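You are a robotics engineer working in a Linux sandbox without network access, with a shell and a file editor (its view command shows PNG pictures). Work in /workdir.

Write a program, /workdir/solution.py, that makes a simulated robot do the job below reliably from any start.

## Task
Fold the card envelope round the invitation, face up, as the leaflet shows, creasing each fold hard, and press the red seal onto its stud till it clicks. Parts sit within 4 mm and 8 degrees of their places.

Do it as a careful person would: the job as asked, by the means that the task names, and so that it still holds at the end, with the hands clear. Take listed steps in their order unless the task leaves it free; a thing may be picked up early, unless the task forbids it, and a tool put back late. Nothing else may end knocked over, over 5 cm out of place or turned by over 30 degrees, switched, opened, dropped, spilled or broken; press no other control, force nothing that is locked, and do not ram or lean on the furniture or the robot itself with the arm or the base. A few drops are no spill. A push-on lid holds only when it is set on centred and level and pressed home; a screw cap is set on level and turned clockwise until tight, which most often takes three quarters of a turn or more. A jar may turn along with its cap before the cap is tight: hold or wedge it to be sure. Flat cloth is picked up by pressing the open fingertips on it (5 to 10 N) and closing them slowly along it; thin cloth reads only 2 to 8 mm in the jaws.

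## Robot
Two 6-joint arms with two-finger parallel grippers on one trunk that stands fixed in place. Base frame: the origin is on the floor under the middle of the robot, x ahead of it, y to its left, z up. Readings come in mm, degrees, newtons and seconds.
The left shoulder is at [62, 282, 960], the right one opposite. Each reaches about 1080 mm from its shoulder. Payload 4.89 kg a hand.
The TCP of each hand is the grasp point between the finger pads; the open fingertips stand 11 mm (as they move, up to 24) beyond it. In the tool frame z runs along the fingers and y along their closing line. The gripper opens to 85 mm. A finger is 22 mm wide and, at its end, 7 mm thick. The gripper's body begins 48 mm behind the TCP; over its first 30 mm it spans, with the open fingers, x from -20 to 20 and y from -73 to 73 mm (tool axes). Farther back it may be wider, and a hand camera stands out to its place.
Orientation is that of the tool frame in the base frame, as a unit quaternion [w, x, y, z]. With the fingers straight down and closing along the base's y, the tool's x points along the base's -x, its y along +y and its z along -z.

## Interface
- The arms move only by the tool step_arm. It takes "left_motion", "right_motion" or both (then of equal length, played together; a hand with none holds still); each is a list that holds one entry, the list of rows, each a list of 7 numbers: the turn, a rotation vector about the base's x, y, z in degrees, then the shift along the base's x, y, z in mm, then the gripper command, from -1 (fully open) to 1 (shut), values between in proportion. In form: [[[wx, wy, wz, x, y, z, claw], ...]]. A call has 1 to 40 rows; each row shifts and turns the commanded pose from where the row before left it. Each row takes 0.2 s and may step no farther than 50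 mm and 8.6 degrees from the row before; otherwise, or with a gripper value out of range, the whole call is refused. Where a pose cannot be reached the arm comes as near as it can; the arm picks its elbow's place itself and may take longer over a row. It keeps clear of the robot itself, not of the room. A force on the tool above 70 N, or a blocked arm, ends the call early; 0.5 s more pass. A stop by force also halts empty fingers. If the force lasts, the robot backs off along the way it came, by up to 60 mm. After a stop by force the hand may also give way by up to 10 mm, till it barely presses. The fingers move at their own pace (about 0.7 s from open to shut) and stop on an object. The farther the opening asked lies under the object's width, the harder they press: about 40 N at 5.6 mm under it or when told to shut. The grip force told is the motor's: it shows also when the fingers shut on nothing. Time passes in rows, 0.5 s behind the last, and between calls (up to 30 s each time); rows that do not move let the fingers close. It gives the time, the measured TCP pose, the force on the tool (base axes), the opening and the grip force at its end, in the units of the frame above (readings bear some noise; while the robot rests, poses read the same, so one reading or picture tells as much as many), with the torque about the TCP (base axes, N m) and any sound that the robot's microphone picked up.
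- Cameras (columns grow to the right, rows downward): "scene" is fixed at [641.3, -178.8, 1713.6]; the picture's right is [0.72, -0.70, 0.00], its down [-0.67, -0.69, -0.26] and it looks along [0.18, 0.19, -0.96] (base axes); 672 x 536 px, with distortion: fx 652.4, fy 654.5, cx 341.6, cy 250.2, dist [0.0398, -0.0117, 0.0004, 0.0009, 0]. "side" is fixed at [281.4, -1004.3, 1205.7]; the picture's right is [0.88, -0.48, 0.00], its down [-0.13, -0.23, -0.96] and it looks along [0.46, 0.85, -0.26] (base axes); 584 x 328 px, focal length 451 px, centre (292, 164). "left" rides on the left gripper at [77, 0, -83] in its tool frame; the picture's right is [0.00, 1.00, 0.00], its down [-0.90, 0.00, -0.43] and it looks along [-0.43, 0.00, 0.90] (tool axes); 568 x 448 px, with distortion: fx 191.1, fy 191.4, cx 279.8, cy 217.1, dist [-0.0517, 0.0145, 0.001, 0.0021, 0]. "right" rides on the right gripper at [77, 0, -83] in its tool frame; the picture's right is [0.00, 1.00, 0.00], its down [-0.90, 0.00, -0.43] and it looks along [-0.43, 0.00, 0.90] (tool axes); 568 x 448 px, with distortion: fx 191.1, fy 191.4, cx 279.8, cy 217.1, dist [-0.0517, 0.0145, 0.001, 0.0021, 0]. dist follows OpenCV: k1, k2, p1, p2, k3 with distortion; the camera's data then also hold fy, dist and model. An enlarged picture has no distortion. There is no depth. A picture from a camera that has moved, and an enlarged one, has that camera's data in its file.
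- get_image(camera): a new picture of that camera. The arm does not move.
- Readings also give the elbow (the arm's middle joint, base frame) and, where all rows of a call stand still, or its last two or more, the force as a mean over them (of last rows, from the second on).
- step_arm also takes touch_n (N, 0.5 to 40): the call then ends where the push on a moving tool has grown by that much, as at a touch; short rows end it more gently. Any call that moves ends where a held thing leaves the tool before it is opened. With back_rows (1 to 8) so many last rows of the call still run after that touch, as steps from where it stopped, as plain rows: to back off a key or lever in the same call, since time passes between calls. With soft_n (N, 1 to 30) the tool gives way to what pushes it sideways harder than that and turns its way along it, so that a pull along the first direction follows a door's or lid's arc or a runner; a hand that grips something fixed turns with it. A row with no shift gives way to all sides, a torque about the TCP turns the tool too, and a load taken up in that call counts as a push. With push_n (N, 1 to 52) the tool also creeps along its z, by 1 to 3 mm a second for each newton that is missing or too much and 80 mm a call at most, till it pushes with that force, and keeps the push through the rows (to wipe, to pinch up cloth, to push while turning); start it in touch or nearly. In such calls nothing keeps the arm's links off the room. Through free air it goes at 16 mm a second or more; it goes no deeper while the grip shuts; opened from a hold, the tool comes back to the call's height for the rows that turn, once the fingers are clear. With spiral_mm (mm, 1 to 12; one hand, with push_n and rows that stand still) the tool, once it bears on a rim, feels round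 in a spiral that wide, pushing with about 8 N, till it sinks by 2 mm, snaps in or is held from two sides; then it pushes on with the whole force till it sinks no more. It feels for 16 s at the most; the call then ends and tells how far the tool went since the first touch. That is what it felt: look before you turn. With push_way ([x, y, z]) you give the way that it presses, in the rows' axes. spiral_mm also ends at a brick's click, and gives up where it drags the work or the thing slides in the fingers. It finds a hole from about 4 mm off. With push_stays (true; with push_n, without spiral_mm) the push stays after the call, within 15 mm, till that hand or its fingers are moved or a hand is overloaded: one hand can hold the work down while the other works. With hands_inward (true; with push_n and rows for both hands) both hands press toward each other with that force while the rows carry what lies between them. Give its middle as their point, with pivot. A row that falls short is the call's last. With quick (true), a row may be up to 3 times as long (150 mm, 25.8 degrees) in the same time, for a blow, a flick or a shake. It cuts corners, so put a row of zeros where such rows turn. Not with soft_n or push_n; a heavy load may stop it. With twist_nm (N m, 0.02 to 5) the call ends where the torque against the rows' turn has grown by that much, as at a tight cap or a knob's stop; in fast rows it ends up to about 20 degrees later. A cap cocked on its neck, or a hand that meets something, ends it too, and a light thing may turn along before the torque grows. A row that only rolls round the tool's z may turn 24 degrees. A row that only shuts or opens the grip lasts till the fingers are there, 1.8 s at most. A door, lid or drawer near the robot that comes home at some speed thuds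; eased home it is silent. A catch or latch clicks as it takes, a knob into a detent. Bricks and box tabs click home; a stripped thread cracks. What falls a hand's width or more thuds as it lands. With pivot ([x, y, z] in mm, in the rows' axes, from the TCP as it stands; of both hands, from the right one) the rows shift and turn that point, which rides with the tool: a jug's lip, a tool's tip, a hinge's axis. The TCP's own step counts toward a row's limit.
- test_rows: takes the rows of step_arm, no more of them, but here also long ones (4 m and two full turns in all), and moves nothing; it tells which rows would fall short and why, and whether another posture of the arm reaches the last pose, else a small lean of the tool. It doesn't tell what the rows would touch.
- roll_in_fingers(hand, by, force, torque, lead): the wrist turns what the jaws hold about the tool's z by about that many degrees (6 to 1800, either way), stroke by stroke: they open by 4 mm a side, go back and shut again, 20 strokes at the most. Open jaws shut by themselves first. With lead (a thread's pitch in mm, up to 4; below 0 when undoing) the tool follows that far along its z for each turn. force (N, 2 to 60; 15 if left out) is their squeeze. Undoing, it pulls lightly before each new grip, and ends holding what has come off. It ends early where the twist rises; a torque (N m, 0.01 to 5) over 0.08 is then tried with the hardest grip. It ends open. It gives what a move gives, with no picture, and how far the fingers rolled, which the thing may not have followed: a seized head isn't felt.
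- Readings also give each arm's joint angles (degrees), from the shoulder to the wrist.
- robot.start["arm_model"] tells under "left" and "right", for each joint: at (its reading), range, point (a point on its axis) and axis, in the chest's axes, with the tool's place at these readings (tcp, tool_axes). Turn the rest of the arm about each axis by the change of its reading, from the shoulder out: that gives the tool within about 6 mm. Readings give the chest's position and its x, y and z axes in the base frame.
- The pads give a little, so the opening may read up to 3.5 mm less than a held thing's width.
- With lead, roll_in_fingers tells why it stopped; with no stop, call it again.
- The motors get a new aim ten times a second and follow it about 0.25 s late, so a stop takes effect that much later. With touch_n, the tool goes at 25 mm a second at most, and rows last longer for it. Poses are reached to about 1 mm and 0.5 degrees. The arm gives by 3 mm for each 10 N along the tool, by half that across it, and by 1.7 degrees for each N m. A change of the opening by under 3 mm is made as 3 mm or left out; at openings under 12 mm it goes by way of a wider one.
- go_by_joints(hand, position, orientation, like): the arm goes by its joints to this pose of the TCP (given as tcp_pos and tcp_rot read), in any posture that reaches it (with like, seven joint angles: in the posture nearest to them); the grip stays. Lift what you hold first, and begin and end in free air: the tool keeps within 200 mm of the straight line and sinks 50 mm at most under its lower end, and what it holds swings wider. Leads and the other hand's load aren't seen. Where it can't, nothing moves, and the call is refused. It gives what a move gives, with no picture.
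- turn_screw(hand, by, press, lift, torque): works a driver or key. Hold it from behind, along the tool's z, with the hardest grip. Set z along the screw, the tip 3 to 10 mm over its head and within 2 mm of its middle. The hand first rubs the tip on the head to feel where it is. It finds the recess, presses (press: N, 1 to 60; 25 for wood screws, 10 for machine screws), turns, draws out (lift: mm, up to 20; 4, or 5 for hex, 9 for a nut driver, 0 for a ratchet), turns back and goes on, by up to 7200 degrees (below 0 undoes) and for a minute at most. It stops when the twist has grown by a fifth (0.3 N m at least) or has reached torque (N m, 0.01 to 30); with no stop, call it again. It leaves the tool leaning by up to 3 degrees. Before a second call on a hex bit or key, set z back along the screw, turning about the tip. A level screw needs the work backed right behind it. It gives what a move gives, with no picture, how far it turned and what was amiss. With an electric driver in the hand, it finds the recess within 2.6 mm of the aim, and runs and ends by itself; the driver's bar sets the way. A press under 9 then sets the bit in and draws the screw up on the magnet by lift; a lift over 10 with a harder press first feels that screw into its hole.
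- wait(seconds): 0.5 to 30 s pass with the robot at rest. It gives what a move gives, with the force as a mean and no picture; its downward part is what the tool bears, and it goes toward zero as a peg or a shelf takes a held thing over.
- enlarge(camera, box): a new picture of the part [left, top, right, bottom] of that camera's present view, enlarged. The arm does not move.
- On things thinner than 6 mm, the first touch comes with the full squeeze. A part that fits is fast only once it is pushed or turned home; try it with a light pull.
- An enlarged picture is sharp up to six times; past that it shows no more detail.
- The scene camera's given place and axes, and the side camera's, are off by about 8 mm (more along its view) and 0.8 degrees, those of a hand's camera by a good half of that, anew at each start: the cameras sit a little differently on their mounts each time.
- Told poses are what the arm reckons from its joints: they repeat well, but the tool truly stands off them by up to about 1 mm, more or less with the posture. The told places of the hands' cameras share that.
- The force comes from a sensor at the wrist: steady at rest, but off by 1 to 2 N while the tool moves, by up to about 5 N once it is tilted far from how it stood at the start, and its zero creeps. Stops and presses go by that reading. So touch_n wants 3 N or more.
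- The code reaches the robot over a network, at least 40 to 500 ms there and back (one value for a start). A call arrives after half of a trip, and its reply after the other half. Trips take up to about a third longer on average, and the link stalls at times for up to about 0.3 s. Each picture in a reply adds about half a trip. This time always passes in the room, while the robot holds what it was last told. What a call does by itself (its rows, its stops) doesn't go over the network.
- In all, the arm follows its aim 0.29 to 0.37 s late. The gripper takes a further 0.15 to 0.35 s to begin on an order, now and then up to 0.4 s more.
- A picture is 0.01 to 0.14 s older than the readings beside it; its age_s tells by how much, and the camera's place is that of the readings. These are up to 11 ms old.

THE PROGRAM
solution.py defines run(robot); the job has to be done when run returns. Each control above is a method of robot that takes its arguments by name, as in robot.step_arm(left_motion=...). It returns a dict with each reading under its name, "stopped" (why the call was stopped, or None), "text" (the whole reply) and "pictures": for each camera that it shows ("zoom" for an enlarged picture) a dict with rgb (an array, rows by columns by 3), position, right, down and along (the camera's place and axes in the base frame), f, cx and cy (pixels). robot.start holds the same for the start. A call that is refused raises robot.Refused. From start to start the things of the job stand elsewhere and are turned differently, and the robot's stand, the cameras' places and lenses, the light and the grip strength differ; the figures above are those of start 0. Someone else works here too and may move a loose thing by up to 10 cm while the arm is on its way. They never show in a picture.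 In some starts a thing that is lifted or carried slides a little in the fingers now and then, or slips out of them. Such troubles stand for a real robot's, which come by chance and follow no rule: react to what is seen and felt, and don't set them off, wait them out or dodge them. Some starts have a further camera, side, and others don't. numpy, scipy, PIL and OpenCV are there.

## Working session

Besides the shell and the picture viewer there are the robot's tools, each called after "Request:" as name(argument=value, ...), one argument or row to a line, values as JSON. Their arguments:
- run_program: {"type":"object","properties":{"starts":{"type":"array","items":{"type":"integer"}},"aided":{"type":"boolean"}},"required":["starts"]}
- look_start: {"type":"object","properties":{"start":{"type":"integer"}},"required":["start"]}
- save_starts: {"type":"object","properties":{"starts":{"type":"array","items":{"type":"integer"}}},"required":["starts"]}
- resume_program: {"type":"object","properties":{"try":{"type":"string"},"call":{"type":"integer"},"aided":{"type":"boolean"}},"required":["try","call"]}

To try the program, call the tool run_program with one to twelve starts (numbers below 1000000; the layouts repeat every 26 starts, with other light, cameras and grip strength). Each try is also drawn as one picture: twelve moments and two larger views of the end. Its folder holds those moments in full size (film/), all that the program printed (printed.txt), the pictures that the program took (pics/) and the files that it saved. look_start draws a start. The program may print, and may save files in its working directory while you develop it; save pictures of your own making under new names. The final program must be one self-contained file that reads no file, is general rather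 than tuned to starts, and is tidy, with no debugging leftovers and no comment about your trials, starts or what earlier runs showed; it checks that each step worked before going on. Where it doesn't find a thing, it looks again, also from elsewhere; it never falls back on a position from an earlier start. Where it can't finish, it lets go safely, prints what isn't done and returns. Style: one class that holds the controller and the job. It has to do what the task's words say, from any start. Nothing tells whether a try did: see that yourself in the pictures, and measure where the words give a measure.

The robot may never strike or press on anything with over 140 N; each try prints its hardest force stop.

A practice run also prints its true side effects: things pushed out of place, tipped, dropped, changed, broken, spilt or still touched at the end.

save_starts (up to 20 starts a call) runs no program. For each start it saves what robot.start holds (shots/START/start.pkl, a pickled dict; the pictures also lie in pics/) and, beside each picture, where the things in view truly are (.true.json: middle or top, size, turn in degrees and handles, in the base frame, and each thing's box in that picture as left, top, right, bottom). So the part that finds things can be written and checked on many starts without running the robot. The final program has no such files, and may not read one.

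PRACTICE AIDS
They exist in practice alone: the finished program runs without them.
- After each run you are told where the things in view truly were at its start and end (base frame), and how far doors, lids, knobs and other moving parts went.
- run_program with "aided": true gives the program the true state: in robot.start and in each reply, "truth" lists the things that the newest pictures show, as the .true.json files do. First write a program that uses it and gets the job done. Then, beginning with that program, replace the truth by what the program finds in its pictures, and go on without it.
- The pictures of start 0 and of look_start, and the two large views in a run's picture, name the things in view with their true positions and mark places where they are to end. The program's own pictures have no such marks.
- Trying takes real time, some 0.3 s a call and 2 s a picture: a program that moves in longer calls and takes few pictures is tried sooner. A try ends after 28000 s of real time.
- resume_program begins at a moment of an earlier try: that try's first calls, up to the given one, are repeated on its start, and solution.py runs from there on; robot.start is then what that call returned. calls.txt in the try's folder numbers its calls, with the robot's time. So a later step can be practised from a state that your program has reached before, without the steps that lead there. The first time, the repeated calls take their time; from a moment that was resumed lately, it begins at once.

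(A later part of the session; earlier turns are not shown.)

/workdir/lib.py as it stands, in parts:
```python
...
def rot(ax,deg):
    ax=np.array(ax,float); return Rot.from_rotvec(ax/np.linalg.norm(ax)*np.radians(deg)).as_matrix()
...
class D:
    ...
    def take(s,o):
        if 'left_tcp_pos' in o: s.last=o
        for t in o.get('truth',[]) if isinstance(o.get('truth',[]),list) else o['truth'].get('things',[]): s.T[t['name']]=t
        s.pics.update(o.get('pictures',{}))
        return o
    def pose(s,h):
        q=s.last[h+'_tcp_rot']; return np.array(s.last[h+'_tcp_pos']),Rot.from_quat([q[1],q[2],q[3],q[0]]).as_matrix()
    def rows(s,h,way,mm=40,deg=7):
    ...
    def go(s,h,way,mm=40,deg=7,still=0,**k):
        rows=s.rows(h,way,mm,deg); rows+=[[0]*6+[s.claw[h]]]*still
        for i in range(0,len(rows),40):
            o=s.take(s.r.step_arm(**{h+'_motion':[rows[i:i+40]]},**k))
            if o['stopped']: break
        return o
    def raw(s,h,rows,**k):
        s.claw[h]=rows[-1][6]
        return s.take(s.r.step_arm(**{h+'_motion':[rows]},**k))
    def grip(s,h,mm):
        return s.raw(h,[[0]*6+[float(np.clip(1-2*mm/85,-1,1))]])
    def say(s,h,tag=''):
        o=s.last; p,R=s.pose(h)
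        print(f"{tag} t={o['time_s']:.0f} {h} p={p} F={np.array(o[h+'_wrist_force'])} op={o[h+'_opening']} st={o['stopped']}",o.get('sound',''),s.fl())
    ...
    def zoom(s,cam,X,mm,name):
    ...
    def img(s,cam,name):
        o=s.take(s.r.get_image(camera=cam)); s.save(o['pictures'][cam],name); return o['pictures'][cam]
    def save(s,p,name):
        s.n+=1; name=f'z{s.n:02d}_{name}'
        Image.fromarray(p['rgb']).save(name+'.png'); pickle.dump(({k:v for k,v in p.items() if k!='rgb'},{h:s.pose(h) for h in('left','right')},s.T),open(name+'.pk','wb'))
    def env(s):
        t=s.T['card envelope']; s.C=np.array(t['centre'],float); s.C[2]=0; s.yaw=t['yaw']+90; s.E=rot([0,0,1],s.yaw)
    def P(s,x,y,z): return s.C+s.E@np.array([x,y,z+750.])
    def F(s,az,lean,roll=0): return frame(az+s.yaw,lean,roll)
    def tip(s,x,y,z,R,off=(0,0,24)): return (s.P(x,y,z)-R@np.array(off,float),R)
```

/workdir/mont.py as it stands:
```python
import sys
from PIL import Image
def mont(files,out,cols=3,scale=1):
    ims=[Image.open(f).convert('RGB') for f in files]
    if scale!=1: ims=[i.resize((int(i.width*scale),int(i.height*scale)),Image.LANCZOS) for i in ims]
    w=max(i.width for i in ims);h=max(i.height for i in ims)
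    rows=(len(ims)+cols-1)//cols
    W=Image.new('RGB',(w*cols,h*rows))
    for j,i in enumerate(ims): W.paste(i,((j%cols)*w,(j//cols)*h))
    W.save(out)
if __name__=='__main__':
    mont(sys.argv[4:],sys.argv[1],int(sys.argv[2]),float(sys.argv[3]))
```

View /workdir/view/a.png

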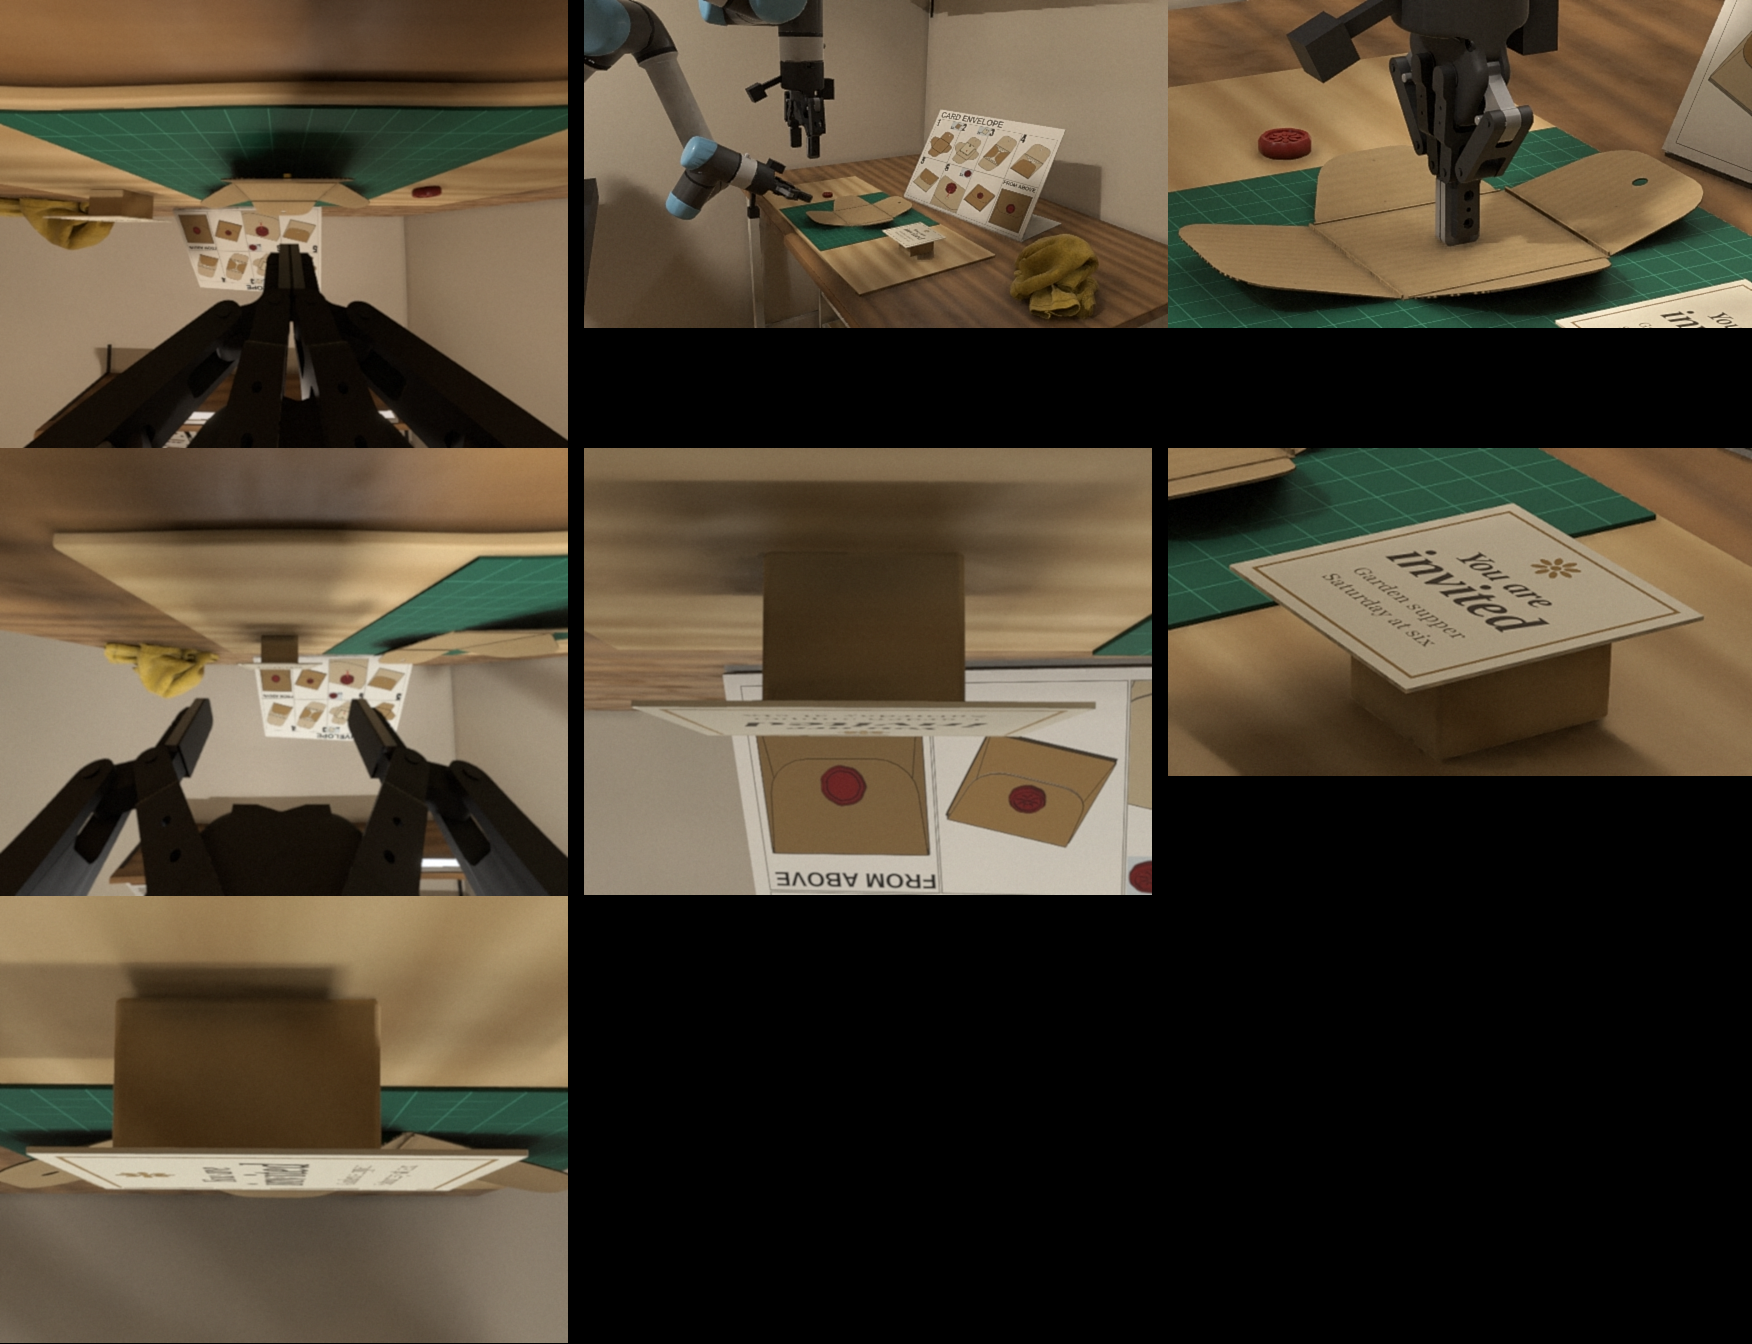

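```bash
cd /workdir; grep -a dict_keys runs/004_start0/printed.txt | cut -c1-900; cat > e2.py <<'E'
def run(robot):
    d=D(robot); d.env()
    h='right'
    c=lambda mm:1-2*mm/85
    for a,op in ((20,16),(15,16),(25,0),(20,85)):
        R=d.F(0,90-a,-90)
        d.go(h,[d.tip(-70,-330,150,R)+(c(op),),d.tip(-70,-330,70,R)],still=3)
        d.go(h,[d.tip(-70,-330,5,R)],mm=3,touch_n=4); p,R=d.pose(h); print('a',a,'op',op,'tip z',(p+23*R[:,2])[2]-748,d.last[h+'_wrist_torque'],d.last[h+'_joint angles']); d.say(h)
        if op==16 and a==20: d.zoom('side',d.P(-150,-330,50),220,'knuckle')
        d.raw(h,[[0,0,0,0,0,20,c(op)]]*3)
    d.go(h,[d.tip(-100,-245,150,R)+(c(16),)])
E
cat lib.py e2.py > solution.py
```

```text
chest axes: [[1.0, -0.0001, 0.0], [0.0001, 1.0, 0.0001], [0.0, -0.0001, 1.0]] dict_keys(['stopped', 'text', 'time_s', 'left_tcp_pos', 'left_tcp_rot', 'left_wrist_force', 'left_wrist_torque', 'left_opening', 'left_finger_force', 'left_joint angles', 'left_elbow', 'right_tcp_pos', 'right_tcp_rot', 'right_wrist_force', 'right_wrist_torque', 'right_opening', 'right_finger_force', 'right_joint angles', 'right_elbow', "left joints allow a turn about the tool's z of", 'chest position', 'chest axes', 'truth', 'pictures']) []
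```

Request:
run_program(
  starts=[0],
  aided=true,
)

```text
start 0: the program ran to its end; ended at 36 s after 14 calls; force stops 0; side effects: none; picture: runs/005_start0/film.png
truly, at the start (base frame, mm): card envelope middle [805.0, 27.0, 751.0], turned -89.0 degrees; thick invitation middle [812.0, -218.0, 789.0], turned -89.0 degrees; red seal middle [782.0, 216.0, 753.0], turned -20.0 degrees; card envelope left flap middle [804.0, 109.0, 759.0], turned to 19.9 degrees (shut 180.0, open 0.0); card envelope long flap middle [700.0, 25.0, 761.0], turned to 13.6 degrees (shut 180.0, open 0.0); envelope board middle [787.0, 26.0, 764.0], turned -89.0 degrees; card envelope right flap middle [807.0, -56.0, 759.0], turned to 19.9 degrees (shut 180.0, open 0.0); card envelope top flap middle [906.0, 28.0, 761.0], turned to 14.6 degrees (shut 180.0, open 0.0)
truly, at the end (base frame, mm): card envelope middle [805.0, 27.0, 751.0], turned -89.0 degrees; thick invitation middle [812.0, -218.0, 789.0], turned -89.0 degrees; red seal middle [782.0, 216.0, 753.0], turned -20.0 degrees; card envelope right flap middle [807.0, -56.0, 759.0], turned to 19.9 degrees (shut 180.0, open 0.0); card envelope long flap middle [700.0, 25.0, 761.0], turned to 13.6 degrees (shut 180.0, open 0.0); envelope board middle [787.0, 26.0, 764.0], turned -89.0 degrees; card envelope left flap middle [804.0, 109.0, 759.0], turned to 19.9 degrees (shut 180.0, open 0.0); card envelope top flap middle [906.0, 28.0, 761.0], turned to 14.6 degrees (shut 180.0, open 0.0); yellow t-shirt middle [979.0, -474.0, 772.0], its own corners (two of the hem, then the upper outer ends) [[974.0, -394.0, 741.0], [983.0, -466.0, 741.0], [881.0, -523.0, 741.0], [1056.0, -419.0, 741.0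]], the middle of its top edge [957.0, -557.0, 745.0], 20% lying open
truly, parts that move: card envelope left flap turns from 180 (shut) to 0 (open) degrees: 19.9 at the start, 19.9 to 19.9 on the way, 19.9 at the end; card envelope long flap turns from 180 (shut) to 0 (open) degrees: 13.6 at the start, 13.6 to 13.6 on the way, 13.6 at the end; card envelope right flap turns from 180 (shut) to 0 (open) degrees: 19.9 at the start, 19.9 to 19.9 on the way, 19.9 at the end; card envelope top flap turns from 180 (shut) to 0 (open) degrees: 14.6 at the start, 14.6 to 14.6 on the way, 14.6 at the end
a 20 op 16 tip z 29.369772144397302 [0.06, 0.06, 0.03] [-3.1, 60.9, 0.0, 116.5, 247.1, 86.1, -91.5]
 t=9 right p=[ 717.6 -304.6  785.3] F=[-1.7 -0.9  1.3] op=15.8 st=stopped in row 17 (right hand): the force on the tool changed by as much as was asked; the commanded pose now lies on the row's line, as far along as the tool got  left=19.9 long=13.6 right=19.9 top=14.6 env=[805.0, 27.0, 751.0] -89.0
a 15 op 16 tip z 38.23537785761005 [0.05, 0.02, 0.1] [-3.1, 63.2, 0.0, 115.1, 253.0, 85.9, -91.2]
 t=17 right p=[ 717.5 -304.3  792.3] F=[-1.5 -1.2  0.3] op=15.8 st=stopped in row 14 (right hand): the force on the tool changed by as much as was asked; the commanded pose now lies on the row's line, as far along as the tool got  left=19.9 long=13.6 right=19.9 top=14.6 env=[805.0, 27.0, 751.0] -89.0
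a 25 op 0 tip z 19.41374839532739 [0.07, 0.04, 0.07] [-3.0, 58.7, 0.0, 117.3, 240.7, 86.2, -91.8]
 t=26 right p=[ 718.9 -304.3  777.2] F=[-1.3 -0.9  0.7] op=0.0 st=stopped in row 20 (right hand): the force on the tool changed by as much as was asked; the commanded pose now lies on the row's line, as far along as the tool got  left=19.9 long=13.6 right=19.9 top=14.6 env=[805.0, 27.0, 751.0] -89.0
a 20 op 85 tip z 49.10520360135456 [0.05, -0.07, 0.06] [-2.9, 58.2, 0.0, 117.5, 245.8, 86.7, -91.2]
 t=32 right p=[ 718.3 -304.6  804.9] F=[-1.6 -1.  -0.3] op=85.3 st=stopped in row 10 (right hand): the force on the tool changed by as much as was asked; the commanded pose now lies on the row's line, as far along as the tool got  left=19.9 long=13.6 right=19.9 top=14.6 env=[805.0, 27.0, 751.0] -89.0
```

```bash
cd /workdir; cat >> lib.py <<'E'
cl=lambda mm:float(np.clip(1-2*mm/85,-1,1))
def tipoff(w): return float(np.interp(w,[0,20,40,60,85],[23,22.6,20.8,17.6,11]))
def inv(d):
    t=d.T['thick invitation']; e=d.T['card envelope']
    return 'inv rel %s yaw %s tilt %s ft %s'%(d.E.T@(np.array(t['centre'])-np.array(e['centre'])),t['yaw']-e['yaw'],t.get('tilt'),t['foot_top_z'])
E
cat > e3.py <<'E'
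def run(robot):
    d=D(robot); d.env()
    h='right'; Y=-245
    R=d.F(0,68,-90)
    tp=lambda x,y,z,R,w=0:d.tip(x,y,z,R,(0,0,tipoff(w)))
    d.go(h,[tp(-110,Y,150,R)+(cl(24),),tp(-80,Y,35,R)])
    d.go(h,[tp(-35,Y,35,R)],mm=8,still=1); d.say(h,'in')
    d.zoom('side',d.P(-20,Y,50),110,'in')
    d.go(h,[tp(-33,Y,67,R)],mm=5); d.say(h,'lifted')
    d.zoom('side',d.P(-20,Y,50),110,'lift'); print(inv(d))
    d.grip(h,0); d.say(h,'shut')
    d.zoom('side',d.P(-20,Y,50),110,'shut'); print(inv(d))
    a=28; R=d.F(0,90-a,-90); s,c=np.sin(np.radians(a)),np.cos(np.radians(a))
    T=np.array([54-93*c,0,3.5+93*s])
    d.go(h,[tp(T[0],Y,T[2]+50,R),tp(T[0],0,T[2]+45,R)],mm=20)
    d.img('right','held'); print(inv(d)); d.say(h)
    d.go(h,[tp(*T,R)],mm=8,still=1); d.say(h,'down')
    d.zoom('side',d.P(-20,0,40),130,'down'); print(inv(d))
    d.grip(h,24); d.say(h,'open')
    d.zoom('side',d.P(-20,0,40),130,'open'); print(inv(d))
    way=[]
    o=15
    for k in np.linspace(0,1,9)[1:]:
        b=np.radians(22+(8.5-22)*k); aa=a+(58-a)*k; ar=np.radians(aa)
        e=np.array([54-108*np.cos(b),0,2+108*np.sin(b)])
        t=np.array([np.cos(ar),0,-np.sin(ar)]); n=np.array([np.sin(ar),0,np.cos(ar)])
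        way.append(tp(*(e+(o-3*k)*t+12*n),d.F(0,90-aa,-90),24))
    d.go(h,way,still=1); d.say(h,'low')
    d.zoom('side',d.P(-20,0,40),130,'low'); print(inv(d))
    p,R=d.pose(h)
    d.go(h,[(p+d.E@[-14,0,3],R),(p+d.E@[-30,0,20],R)],mm=3); d.say(h,'out')
    d.zoom('side',d.P(-20,0,40),130,'out'); print(inv(d))
    d.go(h,[tp(-80,-150,150,d.F(30,40,-90))])
    d.zoom('scene',d.P(0,0,0),170,'top'); print(inv(d))
E
cat lib.py e3.py > solution.py
```

```text
(no output)
```

Request:
run_program(
  starts=[0],
  aided=true,
)

```text
start 0: the program ran to its end; ended at 31 s after 19 calls; force stops 0; side effects: none; picture: runs/006_start0/film.png
truly, at the start (base frame, mm): card envelope middle [805.0, 27.0, 751.0], turned -89.0 degrees; thick invitation middle [812.0, -218.0, 789.0], turned -89.0 degrees; red seal middle [782.0, 216.0, 753.0], turned -20.0 degrees; card envelope left flap middle [804.0, 109.0, 759.0], turned to 19.9 degrees (shut 180.0, open 0.0); card envelope long flap middle [700.0, 25.0, 761.0], turned to 13.6 degrees (shut 180.0, open 0.0); envelope board middle [787.0, 26.0, 764.0], turned -89.0 degrees; card envelope right flap middle [807.0, -56.0, 759.0], turned to 19.9 degrees (shut 180.0, open 0.0); card envelope top flap middle [906.0, 28.0, 761.0], turned to 14.6 degrees (shut 180.0, open 0.0)
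truly, at the end (base frame, mm): card envelope middle [805.0, 27.0, 751.0], turned -89.0 degrees; thick invitation middle [812.0, 27.0, 752.0], turned -89.0 degrees; red seal middle [782.0, 216.0, 753.0], turned -20.0 degrees; card envelope right flap middle [807.0, -55.0, 759.0], turned to 19.9 degrees (shut 180.0, open 0.0); card envelope long flap middle [700.0, 25.0, 761.0], turned to 13.6 degrees (shut 180.0, open 0.0); envelope board middle [787.0, 26.0, 764.0], turned -89.0 degrees; card envelope top flap middle [906.0, 29.0, 761.0], turned to 14.6 degrees (shut 180.0, open 0.0); card envelope left flap middle [803.0, 110.0, 759.0], turned to 19.9 degrees (shut 180.0, open 0.0); envelope leaflet middle [1134.0, -64.0, 873.0], turned -79.0 degrees
truly, parts that move: card envelope left flap turns from 180 (shut) to 0 (open) degrees: 19.9 at the start, 19.9 to 19.9 on the way, 19.9 at the end; card envelope long flap turns from 180 (shut) to 0 (open) degrees: 13.6 at the start, 13.6 to 13.6 on the way, 13.6 at the end; card envelope right flap turns from 180 (shut) to 0 (open) degrees: 19.9 at the start, 19.9 to 19.9 on the way, 19.9 at the end; card envelope top flap turns from 180 (shut) to 0 (open) degrees: 14.6 at the start, 14.6 to 14.6 on the way, 14.6 at the end
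in t=7 right p=[ 752.  -219.4  793.5] F=[-1.7 -1.2  0. ] op=24.8 st=None  left=19.9 long=13.6 right=19.9 top=14.6 env=[805.0, 27.0, 751.0] -89.0
lifted t=10 right p=[ 755.  -218.2  826.1] F=[-1.3 -0.8 -0.7] op=24.8 st=None  left=19.9 long=13.6 right=19.9 top=14.6 env=[805.0, 27.0, 751.0] -89.0
inv rel [   4.7 -245.1   47. ] yaw 0.0 tilt 14 ft [784.0, 812.0]
shut t=12 right p=[ 755.1 -218.1  826.3] F=[-0.8 -1.1  0.3] op=1.4 st=None  left=19.9 long=13.6 right=19.9 top=14.6 env=[805.0, 27.0, 751.0] -89.0
inv rel [   7.7 -245.2   51. ] yaw 0.0 tilt 21 ft [782.0, 823.0]
inv rel [10.  -1.2 70. ] yaw -1.0 tilt 28 ft [794.0, 847.0]
 t=16 right p=[757.   25.6 852.4] F=[-0.8 -1.6 -0.2] op=1.4 st=None  left=19.9 long=13.6 right=19.9 top=14.6 env=[805.0, 27.0, 751.0] -89.0
down t=19 right p=[756.5  25.8 807.8] F=[-1.5 -1.5  0.6] op=1.4 st=None  left=19.9 long=13.6 right=19.9 top=14.6 env=[805.0, 27.0, 751.0] -89.0
inv rel [ 9.  -0.2 26. ] yaw 0.0 tilt 27 ft [751.0, 803.0]
open t=21 right p=[756.5  25.7 807.8] F=[-1.  -1.3  0.1] op=24.1 st=None  left=19.9 long=13.6 right=19.9 top=14.6 env=[805.0, 27.0, 751.0] -89.0
inv rel [ 7.  -0.1 21. ] yaw 0.0 tilt 21 ft [751.0, 792.0]
low t=24 right p=[757.3  26.9 782.7] F=[-0.1 -0.9  0.2] op=24.1 st=None  left=19.9 long=13.6 right=19.9 top=14.6 env=[805.0, 27.0, 751.0] -89.0
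inv rel [ 7.  -0.1  1. ] yaw 0.0 tilt 0 ft [752.0, 753.0]
out t=28 right p=[727.3  26.4 802.5] F=[-0.6 -0.7 -0.4] op=24.1 st=None  left=19.9 long=13.6 right=19.9 top=14.6 env=[805.0, 27.0, 751.0] -89.0
inv rel [ 7.  -0.1  1. ] yaw 0.0 tilt 0 ft [752.0, 753.0]
inv rel [ 7.  -0.1  1. ] yaw 0.0 tilt 0 ft [752.0, 753.0]
```

```bash
cd /workdir/runs/006_start0; python3 /workdir/mont.py /workdir/view/a.png 3 0.8 z0*.png
```

```text
(no output)
```

View /workdir/view/a.png

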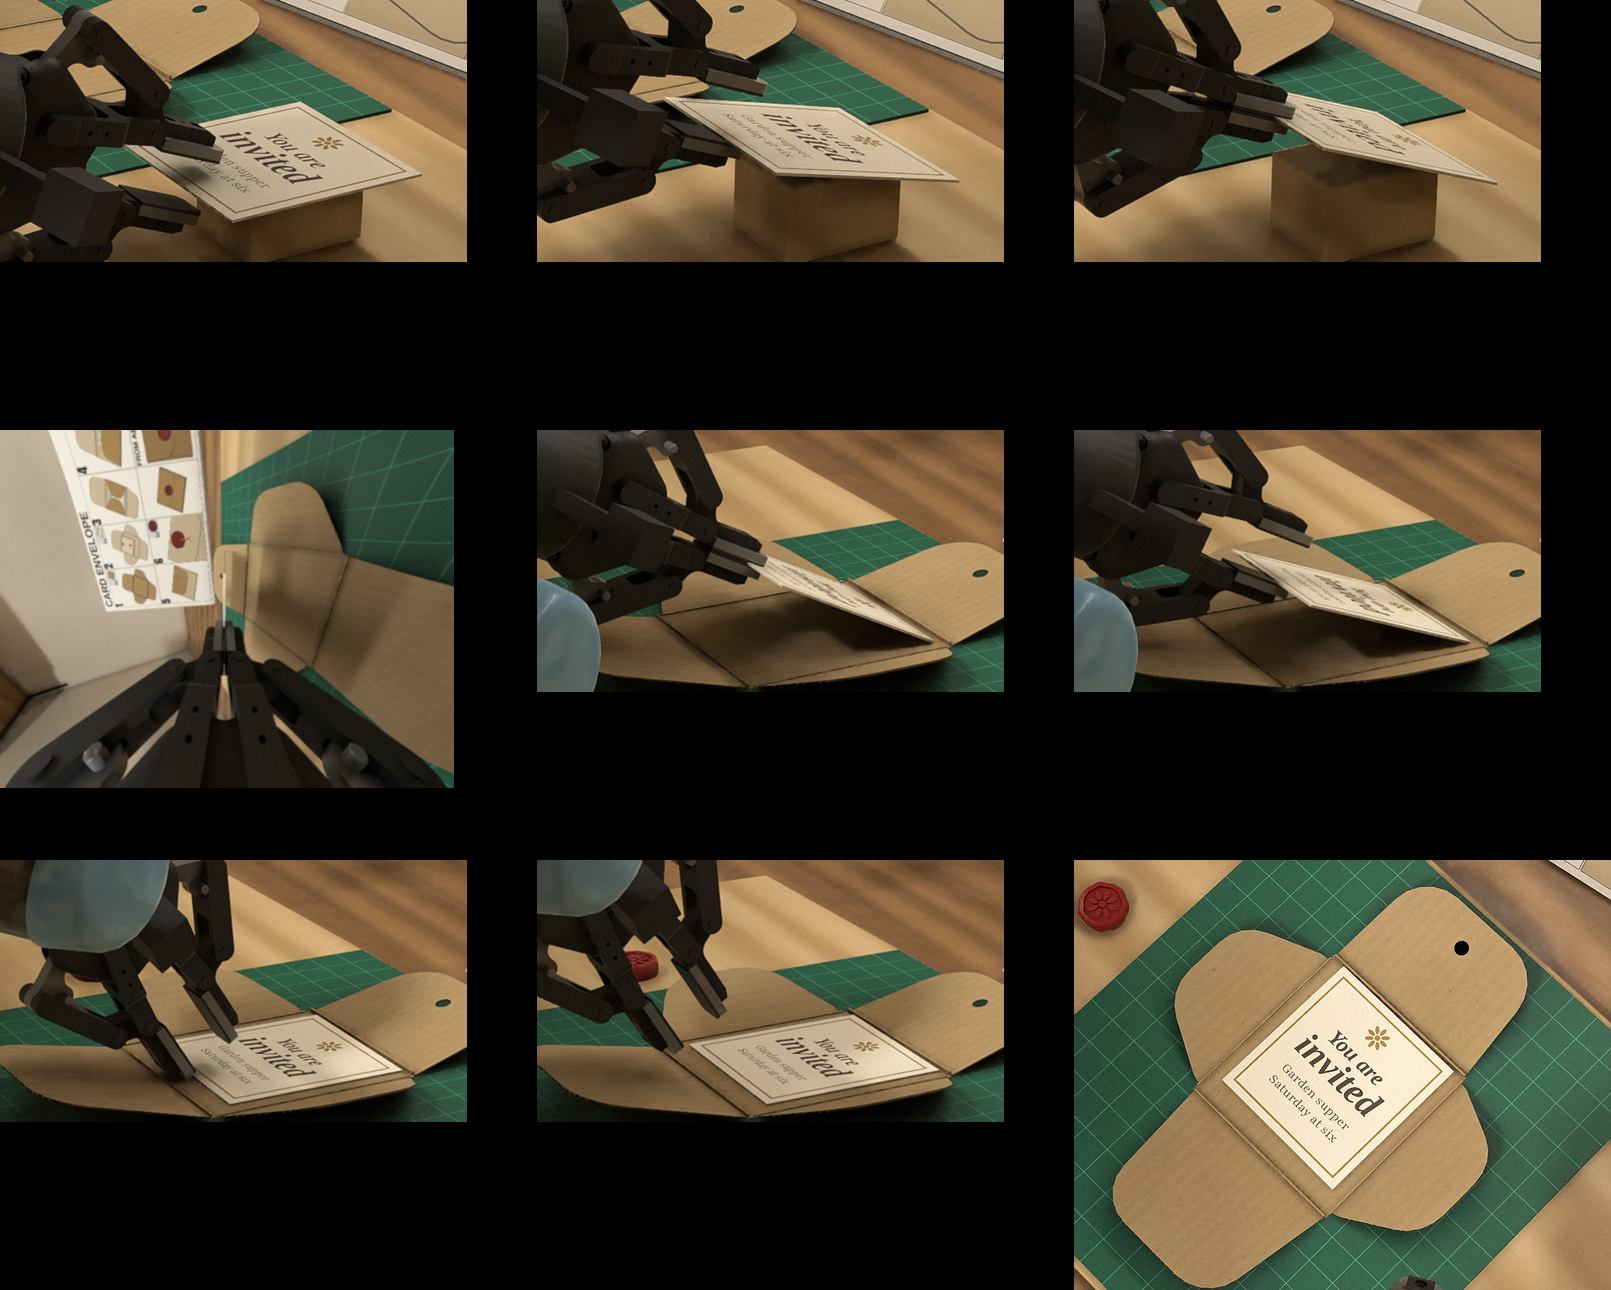

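```bash
cd /workdir; cat > outline.py <<'E'
import pickle,numpy as np,cv2
from PIL import Image
from lib import rot
np.set_printoptions(precision=1,suppress=True,linewidth=200)
c,poses,T=pickle.load(open('runs/006_start0/z09_top.pk','rb')); im=np.array(Image.open('runs/006_start0/z09_top.png'))
c=dict(position=np.array([ 641.3, -178.8, 1713.6]),right=np.array([ 0.718, -0.696,  0.   ]),down=np.array([-0.6713, -0.6925, -0.2641]),along=np.array([ 0.1838,  0.1896, -0.9645]),f=1908.6,cx=387.3,cy=272.3)
im=np.array(Image.open('runs/003_start0/env.png'))
def proj(X):
    d=X-c['position']; z=d@c['along']
    return np.stack([c['cx']+c['f']*(d@c['right'])/z,c['cy']+c['f']*(d@c['down'])/z],-1)
E=rot([0,0,1],1.2); C=np.array([805,27,750.])
px=np.array([[328,131],[486,277],[317,447],[160,292]],float)
from scipy.optimize import least_squares
cor=np.array([[63,59,2],[63,-59,2],[-63,-59,2],[-63,59,2.]])
r=least_squares(lambda p:(proj(C+p[:3]+cor@rot([0,0,1],p[3]).T)-px).ravel(),np.zeros(4)); print(r.x,r.fun)
C=C+r.x[:3];E=rot([0,0,1],r.x[3])
out=[]
for az,hd,ang in ((90,59,19.9),(-90,59,19.9),(180,63,13.6),(0,63,14.6)):
    o=rot([0,0,1],az); a=np.radians(ang)
    u,v=np.meshgrid(np.arange(-70,70,.25),np.arange(100,-10,-.25))
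    X=np.stack([hd+v*np.cos(a)+1.5*np.sin(a),u,3+v*np.sin(a)-1.5*np.cos(a)],-1)@o.T@E.T+C
    p=proj(X).astype(np.float32); w=cv2.remap(im,p[...,0],p[...,1],cv2.INTER_CUBIC)
    m=w[...,0].astype(int)>w[...,1].astype(int)+5
    print(az,'len',v[np.argmax(m[:,280]),0],[(vv,u[0,np.nonzero(m[int((100-vv)*4)])[0][[0,-1]]].tolist()) for vv in (5,10,20,30,40,45,50,55,60,65,70,75,80,85,88) if m[int((100-vv)*4)].any()])
    for g in range(0,560,40): w[:,g]=w[:,g]//2
    for g in range(0,440,40): w[g]=w[g]//2
    out.append(w)
Image.fromarray(np.vstack([np.hstack(out[:2]),np.hstack(out[2:])])).save('view/a.png')
E
python3 outline.py
```

```text
[ -7.2   4.6 -13.1   1.5] [-0.3 -0.3 -0.1  1.   0.8 -0.6 -0.5 -0.1]
90 len 100.0 [(5, [-57.0, 58.25]), (10, [-55.0, 56.25]), (20, [-50.25, 51.5]), (30, [-45.5, 46.25]), (40, [-40.5, 41.25]), (45, [-37.25, 38.0]), (50, [-32.5, 33.25]), (55, [-23.75, 25.0]), (88, [-70.0, 69.75])]
-90 len 100.0 [(5, [-58.25, 56.5]), (10, [-56.25, 54.25]), (20, [-51.25, 49.25]), (30, [-46.25, 44.25]), (40, [-41.25, 39.25]), (45, [-38.0, 35.75]), (50, [-32.5, 30.75]), (55, [-23.25, 21.25])]
180 len 94.0 [(5, [-58.75, 57.0]), (10, [-58.25, 56.5]), (20, [-57.0, 55.25]), (30, [-56.0, 54.0]), (40, [-54.75, 52.75]), (45, [-54.25, 52.25]), (50, [-53.75, 51.5]), (55, [-53.25, 50.75]), (60, [-52.5, 50.25]), (65, [-52.0, 49.75]), (70, [-51.25, 48.75]), (75, [-50.0, 47.5]), (80, [-47.5, 45.0]), (85, [-43.5, 41.75]), (88, [-40.25, 38.5])]
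0 len 100.0 [(5, [-57.75, 58.25]), (10, [-57.5, 57.75]), (20, [-57.0, 57.0]), (30, [-56.0, 56.0]), (40, [-55.25, 55.25]), (45, [-55.0, 55.0]), (50, [-54.75, 54.75]), (55, [-54.0, 53.75]), (60, [-52.75, 52.5]), (65, [-50.25, 50.25]), (70, [-47.0, 47.0]), (75, [-41.5, 41.75]), (80, [-27.5, 29.0]), (85, [-70.0, 69.75]), (88, [-70.0, 67.5])]
```

View /workdir/view/a.png

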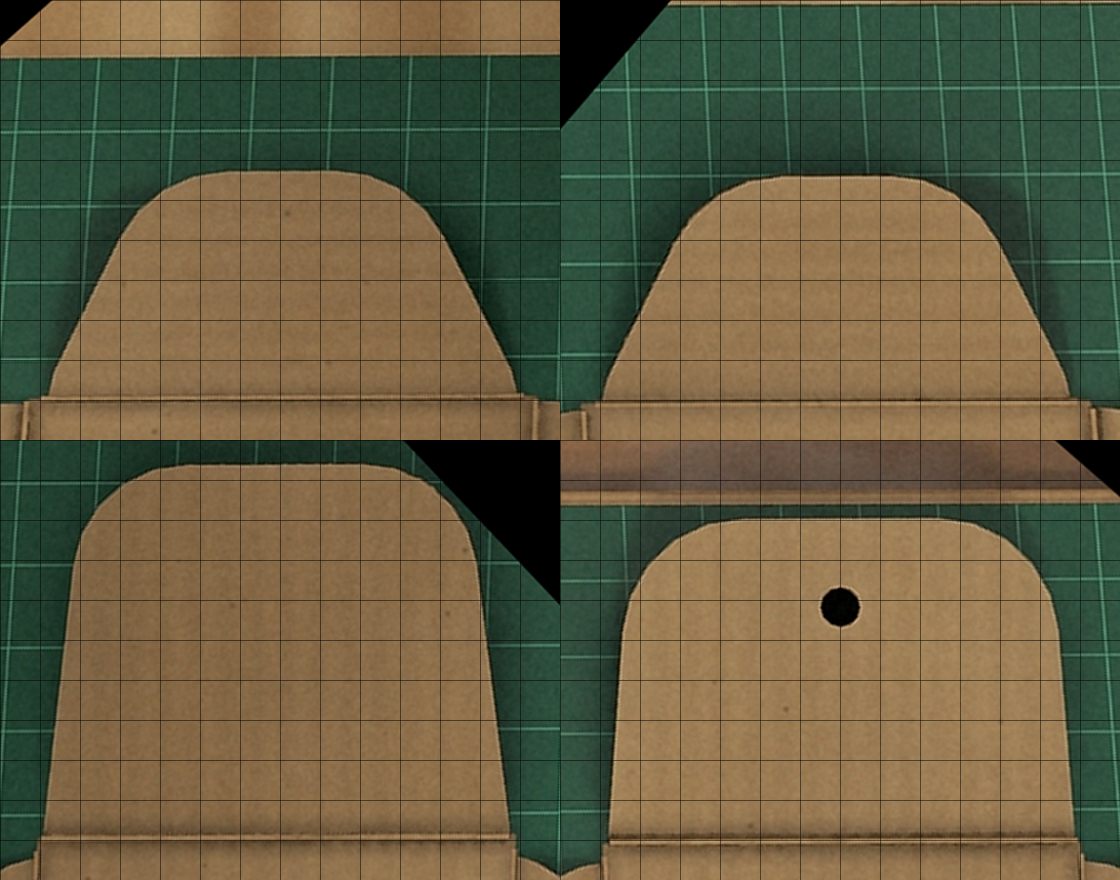

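```bash
cd /workdir; cat >> lib.py <<'E'
FL=dict(left=(90,59,2.7,56,19.9),right=(-90,59,2.7,56,19.9),long=(180,63,3.3,93,13.6),top=(0,63,4,80,14.6))
def sd(a): return np.sin(np.radians(a))
def cd(a): return np.cos(np.radians(a))
def fpt(d,name,u,s,z):
    az,hd=FL[name][:2]; p=rot([0,0,1],az)@[hd+u,s,z]; return d.P(*p)
def fold_way(d,name,R,lam,s=0,end=172,bite=8,r_end=None):
    az,hd,zh,L,a0=FL[name]
    t=np.array([-sd(lam),-cd(lam)]); n=np.array([-cd(lam),sd(lam)])
    pts=[]
    for th in np.arange(a0+5,end+1,(end-a0-5)/16):
        dd=np.array([cd(th),sd(th)]); m=np.array([-sd(th),cd(th)]); H=np.array([0,zh])-zh*m
        k=np.clip((th-60)/(end-60),0,1); sh=0 if r_end is None else k*(L-bite-14-r_end)
        if th<90-lam: T=H+L*dd+bite*t-7*n
        elif th<180-lam: T=H+(L-bite-sh)*dd-7*n
        else: T=H+(L-bite-14-sh)*dd+7*n
        T[1]=max(T[1],2+7*sd(lam)); pts.append(T)
    pts=[[pts[0][0]+14,45],[pts[0][0]+14,pts[0][1]]]+pts
    return [(fpt(d,name,u,s,z)-23*R[:,2],R) for u,z in pts]
def peek(d,name='p'):
    d.zoom('side',d.P(0,0,30),130,name)
def press(d,h,P,R,n,rows=5,stay=False):
    c=d.claw[h]
    d.go(h,[(P-23*R[:,2]+[0,0,6],R)])
    k=dict(push_stays=True) if stay else {}
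    return d.raw(h,[[0]*6+[c]]*rows,push_n=n,push_way=[0,0,-1],**k)
E
cat > e4.py <<'E'
def run(robot):
    d=D(robot); d.env()
    RR=d.F(70,30,-90); RL=d.F(-90,30,90)
    d.go('right',[d.tip(0,-30,50,RR)+(1,)],still=2); d.say('right')
    press(d,'right',d.P(0,-30,6.5),RR,4); d.say('right','pressed')
    d.raw('right',[[0,0,0,-1,0,0,1]]*7+[[0]*6+[1]]*2,push_n=4,push_way=[0,0,-1]); d.say('right','dragged')
    peek(d); print(inv(d))
    d.raw('right',[[0]*6+[1]]*3,push_n=8,push_way=[0,0,-1],push_stays=True); d.say('right','hold')
    w=fold_way(d,'left',RL,30,end=150)
    print(robot.test_rows(left_motion=[d.rows('left',w,2000,200)])['text'])
    d.go('left',[(w[0][0]+[0,0,60],RL),w[0]]); d.say('left')
    d.go('left',w[1:3],mm=10); d.say('left'); peek(d); d.say('left','under')
    d.go('left',w[3:11],mm=10); peek(d); d.say('left','mid')
    d.go('left',w[11:],mm=10); peek(d); d.say('left','end');d.say('right')
    d.raw('left',[[0,0,0,0,8,8,1]]*5); peek(d); d.say('left','released')
E
cat lib.py e4.py > solution.py
```

```text
(no output)
```

Request:
resume_program(
  try="006_start0",
  call=19,
  aided=true,
)

```text
start 0: the program crashed; ended at 40 s after 4 calls; force stops 0; side effects: env card is still touched; picture: runs/007_start0/film.png
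truly, at the start (base frame, mm): card envelope middle [805.0, 27.0, 751.0], turned -89.0 degrees; thick invitation middle [812.0, -218.0, 789.0], turned -89.0 degrees; red seal middle [782.0, 216.0, 753.0], turned -20.0 degrees; card envelope left flap middle [804.0, 109.0, 759.0], turned to 19.9 degrees (shut 180.0, open 0.0); card envelope long flap middle [700.0, 25.0, 761.0], turned to 13.6 degrees (shut 180.0, open 0.0); envelope board middle [787.0, 26.0, 764.0], turned -89.0 degrees; card envelope right flap middle [807.0, -56.0, 759.0], turned to 19.9 degrees (shut 180.0, open 0.0); card envelope top flap middle [906.0, 28.0, 761.0], turned to 14.6 degrees (shut 180.0, open 0.0)
truly, at the end (base frame, mm): card envelope middle [802.0, 27.0, 751.0], turned -89.0 degrees; thick invitation middle [809.0, 27.0, 752.0], turned -89.0 degrees; red seal middle [782.0, 216.0, 753.0], turned -20.0 degrees; envelope board middle [787.0, 26.0, 764.0], turned -89.0 degrees; card envelope right flap middle [804.0, -55.0, 759.0], turned to 19.9 degrees (shut 180.0, open 0.0); card envelope long flap middle [697.0, 25.0, 761.0], turned to 13.6 degrees (shut 180.0, open 0.0); card envelope top flap middle [903.0, 29.0, 761.0], turned to 14.6 degrees (shut 180.0, open 0.0); card envelope left flap middle [801.0, 110.0, 759.0], turned to 19.9 degrees (shut 180.0, open 0.0); envelope leaflet middle [1134.0, -64.0, 873.0], turned -79.0 degrees
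truly, parts that move: card envelope left flap turns from 180 (shut) to 0 (open) degrees: 19.9 at the start, 19.9 to 19.9 on the way, 19.9 at the end; card envelope long flap turns from 180 (shut) to 0 (open) degrees: 13.6 at the start, 13.6 to 13.6 on the way, 13.6 at the end; card envelope right flap turns from 180 (shut) to 0 (open) degrees: 19.9 at the start, 19.9 to 19.9 on the way, 19.9 at the end; card envelope top flap turns from 180 (shut) to 0 (open) degrees: 14.6 at the start, 14.6 to 14.6 on the way, 14.6 at the end
 t=34 right p=[801.7 -14.4 820.5] F=[ 0.1 -0.6  0.8] op=0.0 st=None  left=19.9 long=13.6 right=19.9 top=14.6 env=[805.0, 27.0, 751.0] -89.0
pressed t=37 right p=[802.2 -14.2 778.6] F=[-0.1 -0.7  1.2] op=0.0 st=None  left=19.9 long=13.6 right=19.9 top=14.6 env=[805.0, 27.0, 751.0] -89.0
dragged t=40 right p=[794.9 -14.  775.5] F=[ 0.  -0.1  3.7] op=0.0 st=None  left=19.9 long=13.6 right=19.9 top=14.6 env=[802.0, 27.0, 751.0] -89.0
Traceback (most recent call last):
  File "solution.py", line 107, in run
    peek(d); print(inv(d))
    ~~~~^^^
  File "solution.py", line 95, in peek
    d.zoom('side',d.P(0,0,30),130,name)
    ~~~~~~^^^^^^^^^^^^^^^^^^^^^^^^^^^^^
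  File "solution.py", line 54, in zoom
    else: c=s.r.start['pictures'].get(cam) or s.pics[cam]
                                              ~~~~~~^^^^^
KeyError: 'side'
```

```bash
cd /workdir; python3 - <<'E'
s=open('lib.py').read()
s=s.replace("""        else: c=s.r.start['pictures'].get(cam) or s.pics[cam]
""","""        else:
            if cam not in s.pics: s.take(s.r.get_image(camera=cam))
            c=s.pics[cam]
""")
open('lib.py','w').write(s)
E
cat > e4.py <<'E'
def run(robot):
    d=D(robot); d.env()
    RR=d.F(70,30,-90); RL=d.F(-90,30,90)
    d.go('left',[d.tip(0,60,100,RL)+(1,),d.tip(0,49.5,20,RL)],still=1)
    press(d,'left',d.P(0,49.5,0),RL,12,stay=True); d.say('left','margin')
    d.go('right',[d.tip(0,-30,50,RR)+(1,)],still=2); d.say('right')
    press(d,'right',d.P(0,-30,2),RR,4,rows=8); d.say('right','pressed')
    d.raw('right',[[0,0,0,-1,0,0,1]]*7+[[0]*6+[1]]*2,push_n=4,push_way=[0,0,-1]); d.say('right','dragged')
    peek(d); print(inv(d))
    d.raw('right',[[0]*6+[1]]*3,push_n=8,push_way=[0,0,-1],push_stays=True); d.say('right','hold')
    d.raw('left',[[0,0,0,0,0,10,1]]*5)
    w=fold_way(d,'left',RL,30,end=150)
    d.go('left',[w[0]]); d.say('left')
    d.go('left',w[1:3],mm=10); peek(d); d.say('left','under')
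    d.go('left',w[3:11],mm=10); peek(d); d.say('left','mid')
    d.go('left',w[11:],mm=10); peek(d); d.say('left','end');d.say('right')
    d.raw('left',[[0,0,0,0,8,8,1]]*5); peek(d); d.say('left','released'); print(inv(d))
E
cat lib.py e4.py > solution.py
```

```text
(no output)
```

Request:
resume_program(
  try="006_start0",
  call=19,
  aided=true,
)

```text
start 0: the program ran to its end; ended at 66 s after 20 calls; force stops 0; side effects: env card is still touched; picture: runs/008_start0/film.png
truly, at the start (base frame, mm): card envelope middle [805.0, 27.0, 751.0], turned -89.0 degrees; thick invitation middle [812.0, -218.0, 789.0], turned -89.0 degrees; red seal middle [782.0, 216.0, 753.0], turned -20.0 degrees; card envelope left flap middle [804.0, 109.0, 759.0], turned to 19.9 degrees (shut 180.0, open 0.0); card envelope long flap middle [700.0, 25.0, 761.0], turned to 13.6 degrees (shut 180.0, open 0.0); envelope board middle [787.0, 26.0, 764.0], turned -89.0 degrees; card envelope right flap middle [807.0, -56.0, 759.0], turned to 19.9 degrees (shut 180.0, open 0.0); card envelope top flap middle [906.0, 28.0, 761.0], turned to 14.6 degrees (shut 180.0, open 0.0)
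truly, at the end (base frame, mm): card envelope middle [806.0, 27.0, 751.0], turned -89.0 degrees; thick invitation middle [813.0, 27.0, 752.0], turned -90.0 degrees; red seal middle [782.0, 216.0, 753.0], turned -20.0 degrees; envelope board middle [787.0, 26.0, 764.0], turned -89.0 degrees; card envelope right flap middle [808.0, -55.0, 759.0], turned to 19.9 degrees (shut 180.0, open 0.0); card envelope left flap middle [804.0, 110.0, 759.0], turned to 19.9 degrees (shut 180.0, open 0.0); card envelope long flap middle [701.0, 25.0, 761.0], turned to 13.5 degrees (shut 180.0, open 0.0); card envelope top flap middle [907.0, 29.0, 761.0], turned to 14.6 degrees (shut 180.0, open 0.0); envelope leaflet middle [1134.0, -64.0, 873.0], turned -79.0 degrees
truly, parts that move: card envelope left flap turns from 180 (shut) to 0 (open) degrees: 19.9 at the start, 19.9 to 19.9 on the way, 19.9 at the end; card envelope long flap turns from 180 (shut) to 0 (open) degrees: 13.6 at the start, 13.5 to 13.6 on the way, 13.5 at the end; card envelope right flap turns from 180 (shut) to 0 (open) degrees: 19.9 at the start, 19.9 to 19.9 on the way, 19.9 at the end; card envelope top flap turns from 180 (shut) to 0 (open) degrees: 14.6 at the start, 14.6 to 14.6 on the way, 14.6 at the end
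margin t=41 left p=[803.9  88.3 772.7] F=[-3.9  1.1 12.2] op=0.0 st=None  left=19.9 long=13.6 right=19.9 top=14.6 env=[806.0, 27.0, 751.0] -89.0
 t=44 right p=[801.7 -14.2 820.7] F=[-0.3 -0.6  1.2] op=0.0 st=None  left=19.9 long=13.6 right=19.9 top=14.6 env=[806.0, 27.0, 751.0] -89.0
pressed t=48 right p=[801.6 -14.  776.1] F=[ 0.9 -0.3  3.4] op=0.0 st=None  left=19.9 long=13.6 right=19.9 top=14.6 env=[806.0, 27.0, 751.0] -89.0
dragged t=50 right p=[794.8 -14.6 775.7] F=[ 0.9 -0.2  4.5] op=0.0 st=None  left=19.9 long=13.6 right=19.9 top=14.6 env=[806.0, 27.0, 751.0] -89.0
inv rel [ 7.  -0.1  1. ] yaw -1.0 tilt 0 ft [752.0, 753.0]
hold t=53 right p=[794.8 -14.7 775.3] F=[ 0.3 -0.4  8.2] op=0.0 st=None  left=19.9 long=13.6 right=19.9 top=14.6 env=[806.0, 27.0, 751.0] -89.0
 t=56 left p=[803.5 134.7 815.8] F=[-0.2  0.1 -0.8] op=0.0 st=None  left=19.9 long=13.5 right=19.9 top=14.6 env=[806.0, 27.0, 751.0] -89.0
under t=57 left p=[802.7 145.5 802.8] F=[0.3 0.8 0.2] op=0.0 st=None  left=19.9 long=13.5 right=19.9 top=14.6 env=[806.0, 27.0, 751.0] -89.0
mid t=59 left p=[803.  144.9 796.7] F=[ 0.   0.6 -0.1] op=0.0 st=None  left=19.9 long=13.5 right=19.9 top=14.6 env=[806.0, 27.0, 751.0] -89.0
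end t=63 left p=[803.9  63.4 795.8] F=[-0.2  1.  -0.4] op=0.0 st=None  left=19.9 long=13.5 right=19.9 top=14.6 env=[806.0, 27.0, 751.0] -89.0
 t=63 right p=[795.1 -14.7 775.2] F=[-0.3 -0.5  7.8] op=0.0 st=None  left=19.9 long=13.5 right=19.9 top=14.6 env=[806.0, 27.0, 751.0] -89.0
released t=65 left p=[803.7 103.4 835.6] F=[ 0.2  0.5 -1.2] op=0.0 st=None  left=19.9 long=13.5 right=19.9 top=14.6 env=[806.0, 27.0, 751.0] -89.0
inv rel [ 7.  -0.1  1. ] yaw -1.0 tilt 0 ft [751.0, 753.0]
```

```bash
cd /workdir/runs/008_start0; cat calls.txt | tail -22 | cut -c1-200; python3 /workdir/mont.py /workdir/view/a.png 3 0.8 z0*.png
```

```text
18 30.8 s step_arm
19 31.0 s enlarge
20 38.2 s step_arm
21 39.3 s step_arm
22 41.2 s step_arm
23 43.7 s step_arm
24 45.0 s step_arm
25 47.6 s step_arm
26 50.3 s step_arm
27 50.5 s get_image
28 50.9 s enlarge
29 52.6 s step_arm
30 54.5 s step_arm
31 55.8 s step_arm
32 57.3 s step_arm
33 57.6 s enlarge
34 59.1 s step_arm
35 59.4 s enlarge
36 62.9 s step_arm
37 63.1 s enlarge
38 65.3 s step_arm
39 65.5 s enlarge
```

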